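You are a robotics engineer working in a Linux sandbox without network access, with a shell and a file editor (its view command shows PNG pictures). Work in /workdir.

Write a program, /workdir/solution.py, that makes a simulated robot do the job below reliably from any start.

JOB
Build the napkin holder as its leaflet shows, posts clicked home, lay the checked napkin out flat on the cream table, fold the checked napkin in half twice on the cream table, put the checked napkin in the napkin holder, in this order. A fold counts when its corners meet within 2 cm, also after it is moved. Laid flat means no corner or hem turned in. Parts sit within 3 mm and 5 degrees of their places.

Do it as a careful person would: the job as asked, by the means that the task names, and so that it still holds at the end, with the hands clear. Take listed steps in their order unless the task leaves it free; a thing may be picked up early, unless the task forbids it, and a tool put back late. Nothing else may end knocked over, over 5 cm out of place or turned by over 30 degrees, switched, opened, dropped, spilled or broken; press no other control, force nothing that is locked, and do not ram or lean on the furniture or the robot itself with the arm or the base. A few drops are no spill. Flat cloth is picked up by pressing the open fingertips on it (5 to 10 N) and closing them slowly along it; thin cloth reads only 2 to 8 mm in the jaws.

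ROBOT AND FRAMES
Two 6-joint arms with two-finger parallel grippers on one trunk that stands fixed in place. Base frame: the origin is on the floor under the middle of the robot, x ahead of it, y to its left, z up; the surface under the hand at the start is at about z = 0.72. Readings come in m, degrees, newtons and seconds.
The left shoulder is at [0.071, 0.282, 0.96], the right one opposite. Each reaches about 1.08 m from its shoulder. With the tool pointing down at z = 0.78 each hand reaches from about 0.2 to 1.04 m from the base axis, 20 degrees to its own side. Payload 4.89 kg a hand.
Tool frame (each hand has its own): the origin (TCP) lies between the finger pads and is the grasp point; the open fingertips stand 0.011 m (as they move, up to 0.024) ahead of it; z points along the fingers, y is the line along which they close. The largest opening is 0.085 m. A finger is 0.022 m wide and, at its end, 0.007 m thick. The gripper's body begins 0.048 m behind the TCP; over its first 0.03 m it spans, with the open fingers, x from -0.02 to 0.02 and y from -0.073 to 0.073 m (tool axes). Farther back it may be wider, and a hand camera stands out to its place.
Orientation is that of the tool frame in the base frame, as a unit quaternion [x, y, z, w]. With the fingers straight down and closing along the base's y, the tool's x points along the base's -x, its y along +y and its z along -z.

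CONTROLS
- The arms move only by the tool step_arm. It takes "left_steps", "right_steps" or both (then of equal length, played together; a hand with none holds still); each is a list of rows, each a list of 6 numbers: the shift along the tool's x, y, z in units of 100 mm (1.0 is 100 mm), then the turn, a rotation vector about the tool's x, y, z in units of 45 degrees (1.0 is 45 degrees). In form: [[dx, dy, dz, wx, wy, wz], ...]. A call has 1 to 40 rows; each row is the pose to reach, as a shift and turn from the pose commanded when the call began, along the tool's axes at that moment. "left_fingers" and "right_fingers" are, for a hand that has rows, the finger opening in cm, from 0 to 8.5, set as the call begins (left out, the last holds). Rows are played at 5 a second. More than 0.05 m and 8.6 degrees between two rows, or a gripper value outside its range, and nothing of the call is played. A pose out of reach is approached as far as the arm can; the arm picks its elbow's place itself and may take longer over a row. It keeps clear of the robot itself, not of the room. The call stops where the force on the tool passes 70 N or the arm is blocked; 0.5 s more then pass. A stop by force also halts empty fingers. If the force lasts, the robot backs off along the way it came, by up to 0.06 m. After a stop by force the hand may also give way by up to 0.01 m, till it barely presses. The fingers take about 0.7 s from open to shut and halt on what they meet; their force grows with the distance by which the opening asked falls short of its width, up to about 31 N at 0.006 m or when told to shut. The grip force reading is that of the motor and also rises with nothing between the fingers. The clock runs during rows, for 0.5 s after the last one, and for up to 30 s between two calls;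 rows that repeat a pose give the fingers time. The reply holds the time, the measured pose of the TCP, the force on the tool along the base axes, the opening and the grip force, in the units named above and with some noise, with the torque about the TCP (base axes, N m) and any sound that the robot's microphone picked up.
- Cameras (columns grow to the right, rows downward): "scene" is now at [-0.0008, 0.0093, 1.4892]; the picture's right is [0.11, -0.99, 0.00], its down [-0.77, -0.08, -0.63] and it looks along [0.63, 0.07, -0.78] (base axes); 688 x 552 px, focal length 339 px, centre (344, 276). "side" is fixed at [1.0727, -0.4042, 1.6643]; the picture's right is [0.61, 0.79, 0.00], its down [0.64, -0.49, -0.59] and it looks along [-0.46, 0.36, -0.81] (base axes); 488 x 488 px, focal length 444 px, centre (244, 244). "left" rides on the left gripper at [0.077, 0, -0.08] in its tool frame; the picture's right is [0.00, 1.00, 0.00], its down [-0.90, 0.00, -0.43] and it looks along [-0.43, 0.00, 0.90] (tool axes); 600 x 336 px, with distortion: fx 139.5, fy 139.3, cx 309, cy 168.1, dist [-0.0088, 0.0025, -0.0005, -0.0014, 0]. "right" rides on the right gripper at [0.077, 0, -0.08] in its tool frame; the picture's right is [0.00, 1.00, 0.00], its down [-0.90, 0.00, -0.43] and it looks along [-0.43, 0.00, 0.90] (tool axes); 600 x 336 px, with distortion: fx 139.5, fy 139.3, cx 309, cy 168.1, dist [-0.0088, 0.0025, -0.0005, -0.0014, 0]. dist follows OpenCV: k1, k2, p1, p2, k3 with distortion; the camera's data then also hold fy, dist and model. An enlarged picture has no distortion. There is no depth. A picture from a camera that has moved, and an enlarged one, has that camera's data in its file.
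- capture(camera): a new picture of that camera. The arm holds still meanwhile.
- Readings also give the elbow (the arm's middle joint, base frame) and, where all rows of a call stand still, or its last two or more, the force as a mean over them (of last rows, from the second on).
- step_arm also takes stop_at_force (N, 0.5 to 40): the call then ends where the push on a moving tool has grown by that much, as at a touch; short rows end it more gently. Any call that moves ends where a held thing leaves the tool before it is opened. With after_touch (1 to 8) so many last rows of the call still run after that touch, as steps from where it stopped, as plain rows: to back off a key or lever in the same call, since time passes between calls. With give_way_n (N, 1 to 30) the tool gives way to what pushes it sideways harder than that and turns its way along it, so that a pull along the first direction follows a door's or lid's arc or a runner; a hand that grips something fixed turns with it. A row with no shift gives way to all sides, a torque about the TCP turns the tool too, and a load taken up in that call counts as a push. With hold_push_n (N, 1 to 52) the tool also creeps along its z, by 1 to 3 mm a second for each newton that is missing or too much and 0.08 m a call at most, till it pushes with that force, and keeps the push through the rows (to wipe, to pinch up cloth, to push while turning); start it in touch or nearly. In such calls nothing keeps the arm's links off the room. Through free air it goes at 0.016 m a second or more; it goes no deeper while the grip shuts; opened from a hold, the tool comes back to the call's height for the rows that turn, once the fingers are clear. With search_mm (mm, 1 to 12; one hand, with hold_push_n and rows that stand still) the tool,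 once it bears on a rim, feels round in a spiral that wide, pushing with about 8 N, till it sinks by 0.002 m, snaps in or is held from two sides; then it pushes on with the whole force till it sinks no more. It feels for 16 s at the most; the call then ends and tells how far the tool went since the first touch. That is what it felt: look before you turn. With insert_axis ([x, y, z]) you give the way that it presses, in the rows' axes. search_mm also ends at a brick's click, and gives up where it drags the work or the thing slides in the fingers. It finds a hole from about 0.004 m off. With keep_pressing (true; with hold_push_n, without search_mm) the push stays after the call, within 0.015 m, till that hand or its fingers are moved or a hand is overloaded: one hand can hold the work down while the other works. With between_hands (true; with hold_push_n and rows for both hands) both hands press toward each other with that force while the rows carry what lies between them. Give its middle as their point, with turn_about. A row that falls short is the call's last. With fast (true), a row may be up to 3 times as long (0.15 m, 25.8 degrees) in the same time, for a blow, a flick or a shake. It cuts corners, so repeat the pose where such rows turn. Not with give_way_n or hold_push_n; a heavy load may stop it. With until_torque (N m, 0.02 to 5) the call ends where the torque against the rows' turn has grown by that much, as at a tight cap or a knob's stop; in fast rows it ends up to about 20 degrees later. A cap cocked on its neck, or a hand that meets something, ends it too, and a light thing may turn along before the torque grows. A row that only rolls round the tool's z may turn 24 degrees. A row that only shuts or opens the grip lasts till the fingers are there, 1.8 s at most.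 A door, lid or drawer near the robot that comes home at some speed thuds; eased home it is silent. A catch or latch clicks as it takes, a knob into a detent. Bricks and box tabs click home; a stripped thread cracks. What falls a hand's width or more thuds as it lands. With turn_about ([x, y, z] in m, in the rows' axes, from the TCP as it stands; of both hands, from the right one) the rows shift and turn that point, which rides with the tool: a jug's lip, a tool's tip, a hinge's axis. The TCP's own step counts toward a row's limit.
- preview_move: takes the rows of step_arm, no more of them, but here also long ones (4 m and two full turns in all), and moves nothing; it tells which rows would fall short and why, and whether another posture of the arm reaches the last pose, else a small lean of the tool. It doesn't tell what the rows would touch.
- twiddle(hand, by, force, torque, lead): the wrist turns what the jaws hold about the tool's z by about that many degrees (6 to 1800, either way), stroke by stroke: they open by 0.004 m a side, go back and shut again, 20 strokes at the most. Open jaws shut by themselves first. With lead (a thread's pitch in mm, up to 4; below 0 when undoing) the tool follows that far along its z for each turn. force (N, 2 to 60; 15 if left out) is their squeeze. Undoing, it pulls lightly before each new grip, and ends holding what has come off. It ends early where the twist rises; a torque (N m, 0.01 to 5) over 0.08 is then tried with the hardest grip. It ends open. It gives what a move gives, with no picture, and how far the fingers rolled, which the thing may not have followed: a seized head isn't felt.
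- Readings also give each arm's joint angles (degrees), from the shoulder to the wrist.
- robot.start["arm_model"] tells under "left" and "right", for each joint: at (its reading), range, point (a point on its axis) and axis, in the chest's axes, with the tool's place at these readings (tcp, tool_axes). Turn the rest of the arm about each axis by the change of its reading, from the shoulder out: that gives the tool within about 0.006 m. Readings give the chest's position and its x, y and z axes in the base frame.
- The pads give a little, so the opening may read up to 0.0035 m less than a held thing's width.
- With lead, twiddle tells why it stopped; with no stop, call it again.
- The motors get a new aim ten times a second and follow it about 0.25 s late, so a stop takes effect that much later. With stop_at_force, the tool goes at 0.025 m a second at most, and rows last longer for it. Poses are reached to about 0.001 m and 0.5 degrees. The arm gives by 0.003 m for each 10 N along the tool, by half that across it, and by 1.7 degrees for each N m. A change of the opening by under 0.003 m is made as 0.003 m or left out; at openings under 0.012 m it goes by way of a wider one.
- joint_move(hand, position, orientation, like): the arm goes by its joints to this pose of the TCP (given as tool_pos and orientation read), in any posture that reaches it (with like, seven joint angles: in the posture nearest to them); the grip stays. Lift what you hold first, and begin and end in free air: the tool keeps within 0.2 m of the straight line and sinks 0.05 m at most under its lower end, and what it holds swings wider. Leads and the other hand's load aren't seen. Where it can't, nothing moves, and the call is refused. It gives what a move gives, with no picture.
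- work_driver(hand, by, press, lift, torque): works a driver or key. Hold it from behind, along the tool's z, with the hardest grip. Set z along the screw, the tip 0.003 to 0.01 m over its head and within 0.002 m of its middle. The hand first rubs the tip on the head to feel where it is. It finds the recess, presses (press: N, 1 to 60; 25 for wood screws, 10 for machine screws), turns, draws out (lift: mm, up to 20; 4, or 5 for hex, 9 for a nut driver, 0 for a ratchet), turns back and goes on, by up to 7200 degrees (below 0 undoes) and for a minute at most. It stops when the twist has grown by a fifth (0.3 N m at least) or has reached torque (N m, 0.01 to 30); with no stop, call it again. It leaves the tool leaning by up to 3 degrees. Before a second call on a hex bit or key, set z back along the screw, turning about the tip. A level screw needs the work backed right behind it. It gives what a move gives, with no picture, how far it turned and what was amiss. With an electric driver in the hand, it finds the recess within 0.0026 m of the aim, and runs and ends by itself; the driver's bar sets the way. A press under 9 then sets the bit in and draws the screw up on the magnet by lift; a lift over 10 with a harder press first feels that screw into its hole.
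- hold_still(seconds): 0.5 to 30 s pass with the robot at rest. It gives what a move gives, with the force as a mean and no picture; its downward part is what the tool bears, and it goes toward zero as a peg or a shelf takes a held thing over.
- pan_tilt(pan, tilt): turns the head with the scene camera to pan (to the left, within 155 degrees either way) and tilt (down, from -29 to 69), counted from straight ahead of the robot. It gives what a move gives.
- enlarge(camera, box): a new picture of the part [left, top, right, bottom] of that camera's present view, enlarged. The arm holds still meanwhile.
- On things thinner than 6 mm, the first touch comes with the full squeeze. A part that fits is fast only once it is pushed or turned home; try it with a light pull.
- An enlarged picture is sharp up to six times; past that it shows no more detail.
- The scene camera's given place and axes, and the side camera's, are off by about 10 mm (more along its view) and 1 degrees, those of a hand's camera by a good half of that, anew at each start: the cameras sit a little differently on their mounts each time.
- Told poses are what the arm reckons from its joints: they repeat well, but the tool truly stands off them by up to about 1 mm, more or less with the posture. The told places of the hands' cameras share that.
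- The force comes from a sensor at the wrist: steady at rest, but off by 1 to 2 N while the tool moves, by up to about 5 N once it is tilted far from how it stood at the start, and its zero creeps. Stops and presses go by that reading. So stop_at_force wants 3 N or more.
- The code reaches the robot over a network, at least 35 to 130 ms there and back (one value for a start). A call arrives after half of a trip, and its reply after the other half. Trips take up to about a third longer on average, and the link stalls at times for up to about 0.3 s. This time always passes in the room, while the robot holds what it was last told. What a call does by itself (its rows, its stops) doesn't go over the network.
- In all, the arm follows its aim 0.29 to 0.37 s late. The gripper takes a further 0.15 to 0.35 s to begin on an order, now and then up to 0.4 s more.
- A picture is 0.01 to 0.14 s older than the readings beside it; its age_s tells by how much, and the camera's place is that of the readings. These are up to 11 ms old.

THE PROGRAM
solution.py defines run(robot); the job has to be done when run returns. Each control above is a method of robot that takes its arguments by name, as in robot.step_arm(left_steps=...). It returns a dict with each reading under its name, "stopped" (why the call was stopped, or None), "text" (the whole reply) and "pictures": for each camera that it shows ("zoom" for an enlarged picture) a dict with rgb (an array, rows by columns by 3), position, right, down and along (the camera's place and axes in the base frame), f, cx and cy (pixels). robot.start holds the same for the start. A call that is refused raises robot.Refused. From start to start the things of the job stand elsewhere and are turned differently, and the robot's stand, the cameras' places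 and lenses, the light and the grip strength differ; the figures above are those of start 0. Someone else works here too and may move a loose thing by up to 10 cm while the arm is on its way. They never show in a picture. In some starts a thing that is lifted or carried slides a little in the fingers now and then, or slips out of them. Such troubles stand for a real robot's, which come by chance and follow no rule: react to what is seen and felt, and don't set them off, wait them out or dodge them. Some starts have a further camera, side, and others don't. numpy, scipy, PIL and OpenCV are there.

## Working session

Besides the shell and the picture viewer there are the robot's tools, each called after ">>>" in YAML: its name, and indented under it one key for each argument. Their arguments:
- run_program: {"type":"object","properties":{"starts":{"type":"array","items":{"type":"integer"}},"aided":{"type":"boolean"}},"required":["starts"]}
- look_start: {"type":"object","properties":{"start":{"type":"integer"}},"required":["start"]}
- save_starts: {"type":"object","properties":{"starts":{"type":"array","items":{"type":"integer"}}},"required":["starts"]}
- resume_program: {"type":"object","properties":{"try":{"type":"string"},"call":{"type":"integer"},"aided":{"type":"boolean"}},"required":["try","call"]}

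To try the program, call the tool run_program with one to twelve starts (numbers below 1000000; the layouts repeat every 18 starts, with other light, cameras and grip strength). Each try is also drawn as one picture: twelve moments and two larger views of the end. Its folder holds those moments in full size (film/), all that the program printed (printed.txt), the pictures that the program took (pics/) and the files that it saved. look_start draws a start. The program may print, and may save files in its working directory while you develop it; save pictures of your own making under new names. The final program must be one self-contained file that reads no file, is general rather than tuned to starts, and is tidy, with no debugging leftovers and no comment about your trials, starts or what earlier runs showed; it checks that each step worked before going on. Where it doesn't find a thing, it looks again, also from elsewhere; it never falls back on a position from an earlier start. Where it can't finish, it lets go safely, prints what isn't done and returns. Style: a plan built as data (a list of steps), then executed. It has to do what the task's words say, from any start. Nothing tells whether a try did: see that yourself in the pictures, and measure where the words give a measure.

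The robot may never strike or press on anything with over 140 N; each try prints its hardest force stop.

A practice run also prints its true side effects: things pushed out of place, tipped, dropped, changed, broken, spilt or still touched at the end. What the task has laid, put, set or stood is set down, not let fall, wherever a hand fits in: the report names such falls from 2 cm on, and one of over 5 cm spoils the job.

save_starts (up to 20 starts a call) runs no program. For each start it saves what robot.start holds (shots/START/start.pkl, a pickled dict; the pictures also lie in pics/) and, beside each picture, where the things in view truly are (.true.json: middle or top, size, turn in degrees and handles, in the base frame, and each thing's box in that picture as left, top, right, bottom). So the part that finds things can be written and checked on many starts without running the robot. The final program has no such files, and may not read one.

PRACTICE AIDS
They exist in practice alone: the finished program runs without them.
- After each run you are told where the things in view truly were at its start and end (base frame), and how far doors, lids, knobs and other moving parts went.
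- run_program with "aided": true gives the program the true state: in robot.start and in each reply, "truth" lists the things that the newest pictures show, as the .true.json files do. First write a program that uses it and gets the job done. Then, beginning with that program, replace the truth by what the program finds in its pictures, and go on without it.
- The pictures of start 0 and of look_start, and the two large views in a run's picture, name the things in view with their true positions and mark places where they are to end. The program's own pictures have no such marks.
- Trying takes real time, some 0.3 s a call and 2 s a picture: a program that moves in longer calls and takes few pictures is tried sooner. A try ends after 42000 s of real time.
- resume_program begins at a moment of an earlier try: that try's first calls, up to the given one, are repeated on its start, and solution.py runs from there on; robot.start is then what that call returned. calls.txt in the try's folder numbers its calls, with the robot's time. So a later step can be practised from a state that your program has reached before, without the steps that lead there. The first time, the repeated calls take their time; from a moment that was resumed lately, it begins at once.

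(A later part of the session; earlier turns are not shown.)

```bash
cd /workdir; python3 rs.py 077 v; cat src/outline.py
```

```text
44 c:34 c:46 c:36 c! c! c! c:35 c:43 t:48>46/0 bd:84 dd:96>99/9
45 c:36 t:50>48/0 db:88>96/21 dd:99 c:44 t:50>48/0 db! c:28 c:36 c:34 c!
46 c:47 t:45>45/0 db! bb! db! bb! db! bb! db:46>47/0 db! bb! db! c:44 t:46>47/0 bd:77>82/72 dd:95>99/11
47 c:35 t:51>51/0 db:98>98/20 dd:98>102/7 c:33 t:46>45/0 db:82>83/72 dd:94>100/9 dd
48 c:36 t:51>54/0 bd:89>92/30 dd:97>100/14 dd:82>80/67 dd:97>100/19 dd:100>101/16 dd:80>79/67 dd:99>101/8
49 c:43 t:48>47/0 db:90>98/14 dd:100>99/12 c:48 t:51>48/0 db! bb:78 t:48>47/0 bd! bb:91>99/11
50 c:44 t:45 bd! bb! bd:78>79/81 dd:99>100/11 c:43 t:39>40/0 t:32 c:27 t:34 db! bb
51 c:34 t:48>47/0 bd~:80>79/79 dd~:100>100/10 dd~:51 t:60>53/0 bd~:71 dd~:88>92/59 dd~:98>102/9
52 c:38 t:55>53/0 db:69>75/89 dd:99>99/7 c:58 t:52>52/0 db:83>77/73 dd~:89 dd:96>98/13
53 c:30 t:42 db~:81 dd~:99>100/8 c:53 t:50>52/0 db~:74 dd~:92>92/34 dd~:94>101/8
54 c:36 c:44 t:48>50/0 db:86>83/67 dd:99>102/10 c:55 t:48>45/0 bd! c:36 c:34 c:30 t
55 c:42 t:50>50/0 db! bb:92>98/49 dd:99>98/12 c:64 t:48>47/0 db! bb! db:93>100/11
('<.8', '', 'dd', '') 4 fail 0 after [88, 89, 92, 100] bestgap [10, 25, 45, 59]
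('<.8', '', 'dd', 'scr') 3 fail 0 after [99, 99, 99] bestgap [7, 8, 11]
('<.93', '', 'dd', '') 3 fail 0 after [94, 98, 99] bestgap [8, 8, 9]
('<.93', '', 'dd', 'scr') 7 fail 0 after [94, 95, 96, 96, 97, 97, 99] bestgap [9, 9, 10, 11, 11, 13, 15]
('good', '', 'dd', 'scr') 8 fail 1 after [80, 82, 98, 99, 99, 100, 100] bestgap [7, 9, 11, 11, 15, 64, 65]
('tri', '', 'bb', 'scr') 10 fail 7 after [78, 91, 92] bestgap [11, 45, 86]
('tri', '', 'bd', '') 4 fail 0 after [71, 74, 80, 81] bestgap [41, 78, 94, 127]
('tri', '', 'bd', 'scr') 26 fail 13 after [46, 69, 77, 78, 82, 83, 84, 86, 88, 89, 90, 93, 98] bestgap [11, 13, 14, 21, 30, 46, 55, 55, 71, 72, 79, 89, 1000]
('tri', '', 'dd', '') 1 fail 0 after [51] bestgap [1000]


# ---------------------------------------------------------------- the napkin's outline

SIDE, CHECK, BLUR = 0.331, 0.083, 0.0035
Tip = collections.namedtuple("Tip", "place out angle")


class Outline:
    """The napkin as it lies, seen from above: `mask` and `shade` are maps on the plan."""

    def __init__(self, plan, mask, shade):
        contours, _ = cv2.findContours(mask.astype(np.uint8), cv2.RETR_EXTERNAL, cv2.CHAIN_APPROX_NONE)
        rim = ndimage.gaussian_filter1d(plan.places(max(contours, key=len)[:, 0, ::-1]), 1.0, axis=0, mode="wrap")
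        along = np.cumsum(np.linalg.norm(rim - np.roll(rim, 1, 0), axis=1))
        self.rim = np.column_stack([np.interp(np.arange(along[0], along[-1], 0.002), along, v) for v in rim.T])
        self.plan, self.mask, self.shade = plan, mask, shade
        self.stripes = mask & (cv2.morphologyEx(shade, cv2.MORPH_TOPHAT, np.ones((7, 7))) > 0.25)
        self.middle = plan.places(np.argwhere(mask).mean(0))
        self.share = mask.sum() * plan.cell ** 2 / SIDE ** 2
        self.depths = (ndimage.distance_transform_edt(mask) - ndimage.distance_transform_edt(~mask)) * plan.cell

    def depth(self, points):
        """How far the points lie inside the outline."""
        return ndimage.map_coordinates(self.depths, self.plan.cells(np.atleast_2d(points)).T, order=1, mode="nearest")

    def edge(self, point, way):
        """Where the cloth ends on the way from the point."""
        ray = point + np.outer(np.arange(0, SIDE, 0.001), unit(way))
        return ray[np.argmax(self.depth(ray) < 0)] - unit(way) * BLUR

    def paleness(self, way):
        """How much paler than the cloth behind it the hem on that side is."""
        across = np.cross(UP, way)
        hem = np.array([self.edge(self.middle + across * np.ptp(self.rim @ across) * k, way) for k in np.linspace(-0.4, 0.4, 25)])
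        outer, inner = (ndimage.map_coordinates(self.shade, self.plan.cells(hem - way * depth).T, order=1) for depth in (0.003, 0.02))
        return np.median(outer) - np.median(inner)

    def tip(self, way):
        """The outline's farthest point that way, the way in which it points and its angle."""
        place, cloth = self.rim[np.argmax(self.rim @ way)], self.plan.places(np.argwhere(self.mask))
        near = cloth[np.linalg.norm(cloth - place, axis=1) < 0.06]
        out = unit(place - near.mean(0))
        return Tip(place - out * BLUR, out, len(near) * self.plan.cell ** 2 / (np.pi * 0.06 ** 2) * 360)

    def top_corner(self, tip):
        """The top layer's corner: that tip, unless two stripes that cross one check from it show it to lie farther in."""
        places = Plan(tip.place, 0.07, 0.002, tip.place[2]).grid().reshape(-1, 3)
        places = places[(np.linalg.norm(places - tip.place, axis=1) < 0.07) & (self.depth(places) > -0.018)]
        stripes, run, fits = ndimage.gaussian_filter(self.stripes.astype(float), 1.5), np.arange(0.012, 0.145, 0.004), []
        for angle, skew in itertools.product(range(-27, 28, 3), (-4, -2, 0, 2, 4)):
            a, b = (direction(heading(-tip.out) + angle + side * (45 + skew)) for side in (1, -1))
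            lines = places[:, None, None] + np.array([CHECK * a + np.outer(run, b), CHECK * b + np.outer(run, a)])
            found = ndimage.map_coordinates(stripes, np.moveaxis(self.plan.cells(lines), -1, 0), order=1).mean(2)
            scores = np.sqrt(found.prod(1)) - 2.5 * np.linalg.norm(places - tip.place, axis=1)
            fits.append((scores.max(), Tip(places[scores.argmax()] + unit(a + b) * BLUR, -unit(a + b), 90 + 2 * skew)))
        score, corner = max(fits, key=lambda fit: fit[0])
        return corner if score > 0.3 and norm(corner.place - tip.place) > 0.02 and self.depth(corner.place)[0] > 0.01 else tip

    def band(self, angle):
        """The middle of the napkin along that heading if its hems ran across it, and how well the stripes agree."""
        normal = direction(angle)
        rim = (self.rim - self.middle) @ normal
        stripes = (self.plan.places(np.argwhere(self.stripes)) - self.middle) @ normal
        spare = (SIDE - np.ptp(rim)) / 2
        middles = (rim.max() + rim.min()) / 2 + np.linspace(-1, 1, 41) * max(spare, 0)

        def near(values, line):
            return np.exp(-((values - middles[:, None] - line) / 0.005) ** 2).sum(1)

        scores = sum(near(stripes, k * CHECK) for k in (-1, 0, 1)) + sum(near(rim, k * SIDE / 2) for k in (-1, 1))
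        return scores.max() * ramp(spare, -0.02, -0.003), angle, middles[scores.argmax()]

    def corners(self):
        """Where the four corners would be, in turn, if nothing were turned in."""
        first = max(self.band(angle) for angle in np.arange(0, 180, 1.5))
        first = max(self.band(first[1] + angle) for angle in np.arange(-1, 1.1, 0.5))
        second = max(self.band(first[1] + 90 + angle) for angle in np.arange(-8, 8.1, 0.5))
        normals = np.array([direction(first[1]), direction(second[1]), UP])
        return np.array([self.middle + np.linalg.solve(normals, (first[2] + a * SIDE / 2, second[2] + b * SIDE / 2, 0))
                         for a, b in ((1, 1), (-1, 1), (-1, -1), (1, -1))])

    def gaps(self):
        """Points along the hems' proper places, corners first, as (distance from the cloth, point, way out)."""
        centre, found = self.corners.mean(0), []
        for share, (corner, following) in itertools.product(np.arange(8) / 8, zip(self.corners, np.roll(self.corners, -1, 0))):
            point = corner + share * (following - corner)
            out = unit((corner + following) / 2 - centre) if share else unit(corner - centre)
            nearest = self.rim[np.linalg.norm(self.rim - point, axis=1).argmin()]
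            found.append((-self.depth(point)[0], point, unit(out * 0.008 + point - nearest)))
        return found

    def bluntness(self):
        """How far each corner falls short of the place where the two hems beside it would meet."""
        steps, meetings = np.arange(0.055, 0.16, 0.01), []
        for k, corner in enumerate(self.corners):
            lines = [(UP, 0)]
            for along in (unit(self.corners[k - 1] - corner), unit(self.corners[k - 3] - corner)):
                out = np.cross(UP, along) * np.sign(np.cross(UP, along) @ (corner - self.middle))
                slope, offset = np.polyfit(steps, [(self.edge(corner + along * step - out * 0.06, out) - corner) @ out for step in steps], 1)
                lines.append((out - along * slope, offset))
            meetings.append(corner + np.linalg.solve(*zip(*lines)))
        return -self.depth(meetings)

    def tips(self):
        return [self.tip(unit(corner - self.corners.mean(0))) for corner in self.corners]

    def flat(self):
        """Does the whole square show, with no corner or hem turned in?"""
        if self.share < 0.945 or max(gap for gap, _, _ in self.gaps()) > 0.02:
            return False
        tips = [tip.place for tip in self.tips()]
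        return self.bluntness().max() < 0.007 and min(norm(tips[k] - tips[k - 1]) for k in range(4)) > SIDE - 0.025

    def box(self):
        """The middle of the smallest rectangle around the outline and its two sides as vectors, the longer first."""
        corners = self.plan.places(cv2.boxPoints(cv2.minAreaRect(self.plan.cells(self.rim).astype(np.float32))))
        return corners.mean(0), *sorted((corners[1] - corners[0], corners[2] - corners[1]), key=norm, reverse=True)

    def measures(self, length, width):
        """Is it a rectangle of that size?"""
        _, long, short = self.box()
        return (all(-0.02 < excess < 0.016 for excess in (norm(long) - length, norm(short) - width))
                and self.share * SIDE ** 2 > 0.85 * norm(long) * norm(short))


def blueness(view, points):
    """How much bluer than the table the points look; NaN where they are out of the picture or behind the fingers."""
    red, _, blue = untinted(view)
    rays = (points - view.place) @ view.fingers[0][1][:3, :3]
    return np.where(-rays[..., 0] < 0.65 * rays[..., 2], view.sample(view.project(points), blue - red), np.nan)


def trace(view, middle, allowed):
    """The outline of the napkin about the middle and at its height, or None, and whether all of it shows. `allowed` tells
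    at which points it may lie."""
    plan = Plan(middle, 0.45, 0.002, middle[2] + 0.003)
    places = plan.grid()
    blue, red = blueness(view, places), np.nan_to_num(plan.draw(view, view.logs[..., 0]))
    shown, pale = np.isfinite(blue), red > np.percentile(view.logs[..., 0], 90) - 0.65
    # The stripes are hardly bluer than the plate, but far paler.
    blue = np.where(shown & allowed(places) & (pale | (blue > 0.42)), blue, 0)
    core = ndimage.binary_opening(blue > 0.42, iterations=2)
    labels, count = ndimage.label(ndimage.binary_dilation(core, iterations=5))
    if not count:
        return None, False
    near = labels == 1 + ndimage.sum(core, labels, range(1, count + 1)).argmax()
    mask = ndimage.binary_fill_holes(ndimage.binary_closing(near & (blue > 0.15), iterations=2))
    mask = ndimage.binary_opening(mask)
    if mask.sum() * plan.cell ** 2 < 0.004:
        return None, False
    return Outline(plan, mask, red), bool(ndimage.binary_erosion(shown, iterations=3)[mask].all())
```

```bash
cd /workdir; for d in runs/077_*; do echo "== $d"; grep -B40 RESULT $d/log.txt | grep -E "RESULT|cloth [0-9]+ " | grep -E "RESULT|box=0.1" | cut -c1-150; done; python3 tmp/f2g.py 077 | cut -c1-220
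```

```text
== runs/077_start144
   >> cloth 104 #712 a=0.256 box=0.171x0.169 open=0.25 top=0.751  d=[8, 9, 6, 5, 4, 12] z=[14, 15, 18, 13]
   >> RESULT 106 across 6 rise 7 true 12 xy 12 z [1, 2, 5, 0]
   >> RESULT 108 across 8 rise 7 true 13 xy 13 z [2, 2, 5, 0]
== runs/077_start145
== runs/077_start146
   >> cloth 118 #974 a=0.257 box=0.174x0.168 open=0.25 top=0.761  d=[5, 11, 15, 13, 15, 14] z=[22, 22, 13, 13]
   >> RESULT 120 across 1 rise 10 true 15 xy 15 z [9, 9, 0, 0]
   >> RESULT 122 across 7 rise 9 true 16 xy 15 z [8, 8, 0, 0]
== runs/077_start147
== runs/077_start148
   >> cloth 100 #871 a=0.266 box=0.174x0.172 open=0.26 top=0.755  d=[15, 14, 27, 26, 16, 23] z=[13, 13, 26, 15]
   >> RESULT 102 across 4 rise 15 true 27 xy 25 z [0, 0, 13, 2]
   >> RESULT 104 across 2 rise 12 true 25 xy 24 z [0, 0, 10, 2]
== runs/077_start149
   >> cloth 91 #579 a=0.262 box=0.172x0.170 open=0.26 top=0.753  d=[2, 13, 21, 16, 14, 16] z=[13, 15, 16, 13]
   >> RESULT 93 across 16 rise 2 true 21 xy 21 z [0, 2, 3, 0]
   >> cloth 112 #972 a=0.264 box=0.174x0.172 open=0.26 top=0.759  d=[11, 11, 22, 13, 15, 11] z=[21, 13, 15, 13]
   >> RESULT 114 across 18 rise 10 true 22 xy 21 z [8, 0, 2, 0]
== runs/077_start150
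   >> cloth 85 #535 a=0.267 box=0.180x0.174 open=0.27 top=0.754  d=[13, 8, 46, 35, 13, 42] z=[23, 13, 20, 14]
   >> RESULT 87 across 47 rise 9 true 46 xy 46 z [10, 0, 7, 1]
== runs/077_start151
   >> cloth 97 #798 a=0.264 box=0.174x0.170 open=0.26 top=0.749  d=[8, 4, 7, 3, 6, 9] z=[14, 14, 17, 13]
   >> RESULT 99 across 1 rise 5 true 9 xy 9 z [1, 1, 4, 0]
== runs/077_start152
   >> cloth 79 #516 a=0.265 box=0.173x0.171 open=0.26 top=0.757  d=[19, 1, 4, 17, 19, 4] z=[13, 13, 14, 16]
   >> RESULT 81 across 18 rise 4 true 19 xy 19 z [0, 0, 1, 3]
== runs/077_start153
   >> cloth 85 #552 a=0.257 box=0.171x0.170 open=0.25 top=0.753  d=[2, 12, 8, 4, 10, 5] z=[18, 18, 13, 14]
   >> RESULT 87 across 12 rise 5 true 12 xy 11 z [5, 5, 0, 1]
   >> cloth 104 #911 a=0.263 box=0.170x0.170 open=0.26 top=0.754  d=[15, 17, 10, 5, 10, 17] z=[20, 21, 13, 15]
   >> RESULT 106 across 10 rise 10 true 17 xy 16 z [7, 8, 0, 2]
   >> RESULT 108 across 9 rise 8 true 19 xy 18 z [4, 6, 0, 1]
== runs/077_start154
== runs/077_start155
   >> cloth 88 #622 a=0.259 box=0.170x0.170 open=0.26 top=0.756  d=[6, 5, 8, 11, 4, 5] z=[13, 15, 16, 18]
   >> RESULT 90 across 2 rise 6 true 11 xy 9 z [0, 2, 3, 5]
144 A [0.0024, 0.0024] shear -3 [[-16, 19], [-15, 21]] 5.3/13/38.9 6.7/13/7.9 6.5/13/2.4 8.5/1/2.4 8.5/1/2.4
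145 B [0.0021, 0.0017] shear 10 [[21, -15], [16, -10]] 5.3/14/38.4 7.1/16/5.7 6.8/15/2.1 7.5/-0/2.1 7.5/-0/2.1
145 B [0.0021, 0.0017] shear 10 [[24, -13], [18, -8]] 6.6/15/2.1 5.2/14/38.9 6.9/15/8.0 6.8/14/2.1 7.3/0/2.1 7.4/0/2.1
145 B [0.0021, 0.0017] shear 10 [[26, -13], [19, -8]] 6.8/14/2.1 4.8/14/38.9 6.9/13/7.6 6.9/14/2.1 7.9/-0/2.1 8.1/-1/2.1
146 B [0.0023, 0.002] shear  3 [[22, -18], [22, -15]] 4.1/14/38.6 6.0/14/5.9 6.0/13/5.9 6.3/3/2.3 6.3/3/2.3
147 B [0.0017, 0.002] shear -7 [[-1, 9], [-15, 18]] 5.0/13/38.4 6.4/14/4.8 6.4/14/4.8 8.2/0/1.7 8.3/0/1.7
147 B [0.0017, 0.002] shear -7 [[2, 19], [-13, 20]] 6.3/15/1.7 3.9/14/39.2 6.5/14/6.4 6.4/14/1.7 8.0/0/1.7 8.4/0/1.7
147 B [0.002, 0.002] shear -7 [[4, 26], [-14, 26]] 6.3/14/1.7 3.9/8/38.9 6.2/14/8.1 6.2/14/8.1 7.8/1/2.0 7.8/1/2.0
148 B [0.0024, 0.0027] shear -12 [[-20, 16], [-20, 13]] 5.0/14/38.9 6.8/16/9.2 6.7/13/2.7 7.8/0/2.4 7.8/0/2.4 7.8/0/2.4
149 A [0.0024, 0.0015] shear  2 [[-15, 17], [-14, 17]] 5.1/15/38.4 6.6/14/6.4 6.5/16/2.4 7.6/-1/2.4 7.7/-1/2.4
149 A [0.002, 0.0015] shear -8 [[27, -18], [18, -16]] 5.0/13/38.8 6.3/15/9.2 6.4/14/2.0 6.8/0/2.0 6.9/-0/2.0
149 A [0.002, 0.002] shear -8 [[23, -36], [16, -24]] 6.4/13/2.0 4.0/9/38.8 6.1/16/8.4 6.1/13/2.4 6.7/0/2.0 6.7/-0/2.0
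149 A [0.0024, 0.002] shear -8 [[24, -38], [20, -34]] 6.2/13/2.0 4.1/13/39.2 6.0/14/5.2 6.0/12/2.4 6.8/-0/2.4 6.9/-0/2.4
150 A [0.0023, 0.002] shear  7 [[16, -21], [15, -19]] 4.6/13/38.3 6.1/14/6.8 6.1/14/6.8 6.6/-0/2.3 6.6/-0/2.3
151 A [0.0027, 0.0023] shear  8 [[-21, 14], [-22, 21]] 4.9/13/38.4 6.3/14/7.6 6.2/14/2.7 7.5/0/2.7 7.6/-0/2.7
152 B [0.002, 0.002] shear  2 [[-9, 12], [-25, 17]] 5.2/13/38.8 6.8/15/9.2 6.8/15/3.2 8.2/1/2.4 8.2/1/2.4 8.2/1/2.4
152 B [0.0024, 0.002] shear  2 [[-12, 10], [-33, 15]] 6.8/13/2.0 4.8/13/39.2 6.8/15/8.0 6.6/15/2.4 8.6/0/2.4 8.5/1/2.4
152 A [0.002, 0.002] shear -3 [[14, -15], [12, -13]] 4.2/13/38.8 5.9/14/8.4 5.7/14/2.0 6.8/0/2.0 7.0/0/2.0 7.0/0/2.0
152 A [0.002, 0.002] shear -3 [[14, -17], [8, -15]] 5.8/15/2.0 3.8/13/39.2 5.8/14/6.8 5.8/12/2.0 6.5/1/2.0 6.6/0/2.0
152 A [0.002, 0.002] shear -3 [[15, -18], [8, -16]] 5.7/15/2.0 3.9/14/39.2 5.8/14/8.0 5.6/14/2.0 6.9/0/2.0 7.1/0/2.0
153 B [0.0032, 0.0021] shear -2 [[16, -16], [15, -15]] 5.1/12/38.4 6.4/16/7.2 6.3/7/3.2 8.2/1/3.2 8.4/1/3.2
153 B [0.0021, 0.0025] shear  7 [[16, -15], [17, -15]] 4.1/15/38.4 5.9/14/6.1 5.8/18/2.1 11.3/1/2.1 11.5/1/2.1
153 B [0.0029, 0.0029] shear  7 [[17, -14], [18, -15]] 6.1/13/2.1 4.1/14/38.8 5.6/14/6.8 5.6/8/2.9 7.7/0/2.9 8.0/1/2.9
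154 B [0.0019, 0.0016] shear  1 [[19, -36], [19, -12]] 5.6/14/38.4 7.2/14/5.3 7.2/14/5.3 8.2/0/1.9 8.2/0/1.9
154 B [0.0029, 0.0019] shear  1 [[17, -41], [17, -23]] 7.0/14/1.9 4.8/16/38.9 6.9/14/5.3 6.8/13/2.9 7.4/1/2.9 7.5/1/2.9
155 B [0.002, 0.0024] shear -8 [[-5, 19], [-16, 21]] 5.0/14/38.8 6.6/14/8.0 6.5/14/2.0 7.3/1/2.0 7.4/1/2.0
155 B [0.002, 0.0024] shear -8 [[-7, 25], [-18, 22]] 6.5/15/2.0 4.5/13/39.2 6.5/15/6.4 6.5/12/2.4 7.3/2/2.0 7.4/2/2.0
155 B [0.0024, 0.0024] shear -8 [[-8, 25], [-19, 22]] 6.9/14/2.0 4.5/14/39.2 6.5/13/7.1 6.5/15/2.4 7.5/1/2.4 7.8/1/2.4
155 A [0.002, 0.002] shear  3 [[-16, 18], [-16, 18]] 5.4/14/38.4 7.2/13/7.1 6.9/12/2.0 7.2/1/2.0 7.3/1/2.0
155 A [0.002, 0.002] shear  3 [[-14, 20], [-14, 18]] 6.6/14/2.0 5.0/14/39.2 7.1/14/7.1 6.9/15/2.0 7.6/1/2.0 8.0/1/2.0
155 A [0.002, 0.002] shear  3 [[-11, 21], [-15, 20]] 6.8/13/2.0 5.0/14/39.2 6.8/14/6.9 6.7/12/2.0 6.9/2/2.0 7.1/2/2.0
```

```bash
cd /workdir; python3 tmp/fs.py 077 | cut -c1-220; cat mk.py; cat mkdev.sh; ls runs/077_start144 | head -20; head -5 runs/077_start144/calls.txt | cut -c1-300
```

```text
077_start144 half again
   shut #685  ( 146   -4   1) (-151   12   1) (-144   -4   3) ( 148   -4   9)
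   hang #689  (   0  -75  35) (  -6  -71  33) ( -18  -80  41) (  12  -82  39)
   down #692  (-166  -77   3) (-168  -72   2) (-163  -80   7) (-152  -83   1)
   loose#694  (-166  -77   3) (-168  -72   2) (-163  -80   7) (-152  -83   1)
077_start144 put the
   shut #698  (-166  -77   3) (-169  -72   2) (-163  -80   7) (-152  -84   1)
   hang #701  (  -5  -84  69) ( -18  -76  69) ( -33  -84  77) (   7  -85  72)
   in   #705  (-149  -74  15) (-152  -66  15) (-149  -75  18) (-147  -77  13)
077_start145 half again
   thin #538  (-156   21   5) (-142   -7   2) ( 151   -7   3) ( 147   -8   1)
   shut #552  (-156   17   5) (-140   -9   2) ( 150   -4   3) ( 146   -5   1)
   hang #556  ( -32   46   3) (  -6  -83  39) (  13  -67  38) (  65   32   1)
   down #559  (-203   90   4) (-156  -84   2) (-157  -60   1) (-126   48   1)
   loose#561  (-201   94   5) (-156  -84   2) (-157  -58   1) (-124   48   0)
077_start145 put the
   shut #568  (-201   94   5) (-156  -85   2) (-157  -59   1) (-124   48   1)
   hang #571  ( -18  105  12) ( -20 -112  66) ( -13 -107  67) (  51  115  32)
   in   #575  ( -41  125  34) (   2 -118  13) (   2 -106  13) (  37  100  51)
077_start146 half again
   shut #944  (-148   -7   7) (-144   -8   7) ( 146    7  12) ( 147    8   7)
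   hang #948  ( -19  -70  37) ( -13  -89  47) (  19  -80  48) (  13  -80  44)
   down #951  (-156  -80   8) (-150  -89   9) (-135  -85   1) (-148  -80   1)
   loose#953  (-157  -80   8) (-152  -89   9) (-136  -85   1) (-149  -80   1)
077_start146 put the
   shut #960  (-154  -84   9) (-144  -95   7) (-136  -85   1) (-150  -80   1)
   hang #963  ( -10  -92  73) (  -8  -98  81) (  17  -91  79) (  16  -84  75)
   in   #967  (-145  -93  22) (-140  -94  22) (-133  -93  13) (-146  -85  13)
077_start147 half again
   thin #560  ( 151    4   1) ( 159    6   1) (-164    0   3) (-147  -10   1)
   shut #574  ( 144    8   1) ( 156   14   1) (-154  -10   2) (-146  -12   1)
   hang #578  (   8  -82  38) (  47   17   1) ( -14   -5   5) (   8  -65  40)
   down #581  (-155  -91   3) (-150   30   0) (-196    0   1) (-159  -76   1)
   loose#583  (-155  -91   3) (-150   30   0) (-197    0   1) (-159  -76   1)
077_start147 put the
   shut #587  (-155  -91   3) (-150   30   0) (-197    0   1) (-159  -76   1)
   hang #590  ( -28 -114  68) (  19  119  28) (  36  107  45) ( -27 -112  69)
   in   #594  (  26 -101  28) (  -5  126  49) ( -31   84  70) (  11 -108  21)
077_start148 half again
   shut #844  ( 148    2   2) ( 142    3   2) (-152    7  12) (-138  -12   1)
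   hang #848  (   6   83  33) (  14   87  46) (  -9   89  39) (   5   65  47)
   down #851  (-160   84   1) (-133   90   6) (-166   83   9) (-152   64   2)
   loose#853  (-160   84   1) (-133   90   6) (-166   83   9) (-152   64   2)
077_start148 put the
   shut #857  (-160   84   1) (-133   90   6) (-162   86   9) (-151   65   2)
   hang #860  (   3   92  64) (  22   87  78) ( -18   97  76) (   1   74  82)
   in   #864  (-156   83  13) (-142   88  13) (-147   88  26) (-139   65  15)
077_start149 half again
   shut #552  ( 152    3   1) (-151   -5   1) (-149    5   2) ( 147   -3   6)
   hang #556  (   6  -77  35) (  -4  -81  33) (  -5  -66  41) (  15  -83  43)
   down #559  (-165  -80   1) (-165  -86   2) (-159  -73   4) (-152  -89   1)
   loose#561  (-165  -80   1) (-165  -85   2) (-159  -73   4) (-152  -89   1)
077_start149 put the
   shut #565  (-165  -80   1) (-165  -85   2) (-160  -72   4) (-152  -89   1)
   hang #568  (  -2  -77  56) ( -10  -74  58) ( -10  -62  65) (   8  -79  64)
   in   #572  (-155  -84  14) (-155  -83  15) (-149  -71  16) (-141  -90  13)
077_start149 half again
   thin #928  (-146   -6   7) ( 141    3  11) ( 151    3   1) (-147   -1   1)
   shut #942  (-139    6   8) ( 131   -6   9) ( 144   -8   1) (-135    8   1)
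   hang #946  ( -12  -90  38) (  18  -74  38) (   2  -90  44) (  -3  -76  37)
   down #949  (-164  -84   8) (-154  -72   1) (-152  -83   1) (-163  -74   1)
   loose#951  (-164  -84   7) (-154  -72   1) (-153  -83   1) (-163  -74   1)
077_start149 put the
   shut #958  (-163  -82   9) (-154  -72   1) (-153  -83   2) (-163  -73   1)
   hang #961  ( -12  -85  71) (  12  -75  69) (  -8  -97  79) (  -5  -72  69)
   in   #965  (-155  -75  21) (-148  -74  13) (-144  -84  15) (-155  -65  13)
077_start150 half again
   shut #508  (-141    4  13) ( 148   -8   6) ( 146   -8   1) (-152   11   1)
   hang #512  ( -11  -84  49) (  19  -90  45) (   9  -94  46) (   2  -58  24)
   down #515  (-158  -83  13) (-158  -94   1) (-155  -95   8) (-180  -58   1)
   loose#517  (-158  -83  13) (-158  -94   1) (-155  -95   8) (-180  -58   1)
077_start150 put the
   shut #521  (-157  -83  13) (-158  -94   1) (-155  -95   8) (-180  -59   1)
   hang #524  ( -24  -83  75) (   5  -93  73) ( -17  -96  77) ( -12  -58  53)
   in   #528  (-144  -78  23) (-142  -87  13) (-138  -90  20) (-164  -52  14)
077_start151 half again
   shut #771  ( 150   -1   1) (-144    1   1) (-144   -1   4) ( 139    2  14)
   hang #775  (   8  -83  39) (   7  -75  39) (   3  -83  44) (  23  -79  48)
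   down #778  (-163  -80   1) (-164  -77   2) (-162  -81   2) (-161  -81   1)
   loose#780  (-163  -80   1) (-165  -77   2) (-163  -81   3) (-161  -81   1)
077_start151 put the
   shut #784  (-164  -80   1) (-166  -77   2) (-164  -81   3) (-162  -81   1)
   hang #787  (  -4  -86  69) (  -5  -78  72) (  -7  -82  74) (  11  -77  70)
   in   #791  (-154  -77  14) (-155  -70  14) (-154  -72  17) (-151  -77  13)
077_start152 half again
   thin #479  ( 142   -2   1) ( 156   16   1) (-149   -4   1) (-149  -10   4)
   shut #486  ( 139  -12   1) ( 157   12   1) (-148    2   1) (-148   -3   4)
   hang #490  (  11  -77  46) (   4  -60  37) (  -9  -68  36) ( -13  -87  50)
   down #493  (-153  -81   1) (-167  -59   1) (-166  -70   1) (-163  -80   3)
   loose#495  (-153  -82   1) (-167  -60   1) (-166  -70   1) (-164  -80   3)
077_start152 put the
   shut #502  (-153  -81   1) (-167  -59   1) (-165  -70   1) (-162  -78   4)
   hang #505  (   9  -87  73) (   0  -72  66) ( -10  -72  68) ( -15  -79  71)
   in   #509  (-140  -87  13) (-151  -71  13) (-150  -72  15) (-150  -74  17)
077_start152 half again
   thin #800  (-152    0   1) ( 149    2   5) ( 154   -2   1) (-151   -1   1)
   shut #814  (-149    2   1) ( 148   -1   5) ( 153   -6   1) (-153    4   1)
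   hang #818  (  -4  -73  35) (   9  -71  36) (  60   20   1) ( -64   44   1)
   down #821  (-165  -75   4) (-165  -71   1) (-117   71   1) (-195   36   5)
   loose#823  (-165  -74   4) (-165  -70   1) (-117   72   1) (-196   37   5)
077_start152 put the
   shut #827  (-166  -74   4) (-165  -70   1) (-117   72   1) (-196   37   5)
   hang #830  (  -6  -74  64) (   4  -71  65) (  19  126   1) ( -17   58   1)
   in   #834  (-148  -76  16) (-147  -74  13) (-216  114  61) (-186   27  56)
077_start153 half again
   shut #525  (-150   -1   1) (-150    1   2) ( 148    0  16) ( 152    1  12)
   hang #529  ( -18  -74  36) ( -17  -79  38) (  12  -78  40) (   9  -72  37)
   down #532  (-168  -75   2) (-169  -74   3) (-159  -75   1) (-168  -71   1)
   loose#534  (-168  -75   2) (-169  -74   3) (-159  -75   1) (-168  -71   1)
077_start153 put the
   shut #538  (-168  -74   2) (-169  -73   3) (-158  -74   1) (-168  -70   1)
   hang #541  ( -14  -66  59) ( -13  -72  60) (  11  -73  65) (   5  -67  59)
   in   #545  (-153  -62  18) (-154  -61  18) (-146  -68  13) (-152  -63  14)
077_start153 half again
   thin #877  (-152   -7   3) (-138   -1   2) ( 144    5  20) ( 146    2  14)
   shut #884  (-152   -6   2) (-137    2   2) ( 144    4  17) ( 146    0  13)
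   hang #888  ( -13  -69  36) (  -8  -64  53) (  28  -71  39) (  20  -54  37)
   down #891  (-165  -69   5) (-160  -68   8) (-157  -76   1) (-168  -66   3)
   loose#893  (-165  -69   5) (-160  -68   8) (-157  -76   1) (-168  -66   3)
077_start153 put the
   shut #897  (-165  -69   5) (-160  -68   8) (-158  -75   1) (-168  -66   3)
   hang #900  ( -18  -73  66) ( -14  -69  81) (   8  -78  69) (   2  -70  66)
   in   #904  (-150  -74  19) (-138  -65  21) (-144  -79  13) (-152  -73  15)
077_start154 half again
   thin #533  (-146    3   5) (-141    1   7) ( 131   -9   3) ( 157    4   1)
   shut #540  (-143    5   5) (-138    3   7) ( 131  -10   1) ( 151    1   1)
   hang #544  ( -14  -79  33) ( -19  -81  37) (   6 -100  72) (   8  -75  40)
   down #547  (-160  -85   3) (-160  -82   7) (-114 -107   4) (-154  -76   2)
   loose#549  (-159  -87   4) (-159  -84   7) (-113 -108   5) (-154  -77   2)
077_start154 put the
   shut #556  (-159  -86   3) (-159  -83   6) (-113 -108   5) (-154  -77   2)
   hang #559  ( -17  -87  67) ( -21  -88  71) ( -18 -102  93) ( -14  -86  74)
   in   #563  (-155  -81  16) (-154  -76  20) (-129 -102  17) (-149  -81  15)
077_start155 half again
   thin #581  ( 148    0   9) ( 153    6   1) (-156    0   1) (-145   -6   2)
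   shut #595  ( 145    0   9) ( 150    7   1) (-150   -3   1) (-144   -5   2)
   hang #599  (  23  -92  43) (  10  -87  42) (  -5  -98  45) (  -5  -88  41)
   down #602  (-144  -96   1) (-152  -87   2) (-152  -97   2) (-154  -91   4)
   loose#604  (-144  -96   1) (-152  -87   2) (-152  -97   2) (-154  -91   4)
077_start155 put the
   shut #608  (-144  -96   1) (-152  -88   2) (-152  -98   2) (-154  -92   4)
   hang #611  (  20  -96  70) (  14  -90  72) (   3  -99  74) (   2  -91  71)
   in   #615  (-140  -92  13) (-142  -88  14) (-143  -93  15) (-144  -85  18)
077_start155 half again
   thin #879  ( 152    2   1) (-150   -2   1) (-149   -1   3) ( 146    1   1)
   shut #893  ( 154    6   1) (-150   -6   1) (-150   -5   4) ( 144    4   1)
   hang #897  (  63   25   1) ( -54   33   1) (  -5  -77  36) (   9  -82  42)
   down #900  (-190   29 -52) (-210   54 -30) (-163  -77   8) (-161  -79   7)
   loose#902  (-190   29 -52) (-209   53 -32) (-163  -77   8) (-161  -79   7)
077_start155 put the
   shut #906  (-188   29 -53) (-207   54 -34) (-164  -76   7) (-161  -79   7)
   hang #909  (  64  101  37) (  -7   97  16) ( -30 -102  56) ( -27  -95  60)
   in   #913  (  52  114  70) ( -55   62  63) (   0  -95  17) (   2  -80  16)
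#!/usr/bin/env python3
import sys
open('/workdir/solution.py','w').write('\n'.join(open('/workdir/src/'+n+'.py').read() for n in sys.argv[1:]))
compile(open('/workdir/solution.py').read(),'solution.py','exec')
./mk.py core eye fit find outline bench build hands room flat fold dev main
c084.jpg
c085.jpg
c086.jpg
c087.jpg
c091.jpg
c092.jpg
c093.jpg
c094.jpg
c095.jpg
c096.jpg
c097.jpg
c098.jpg
c104.jpg
calls.txt
d001_holder.jpg
d001_holder.pkl
d002_stock.jpg
d002_stock.pkl
d003_holder.jpg
d003_holder.pkl
1 1.4 s step_arm
2 4.5 s step_arm
3 5.8 s step_arm
4 5.9 s enlarge
5 9.4 s step_arm
```

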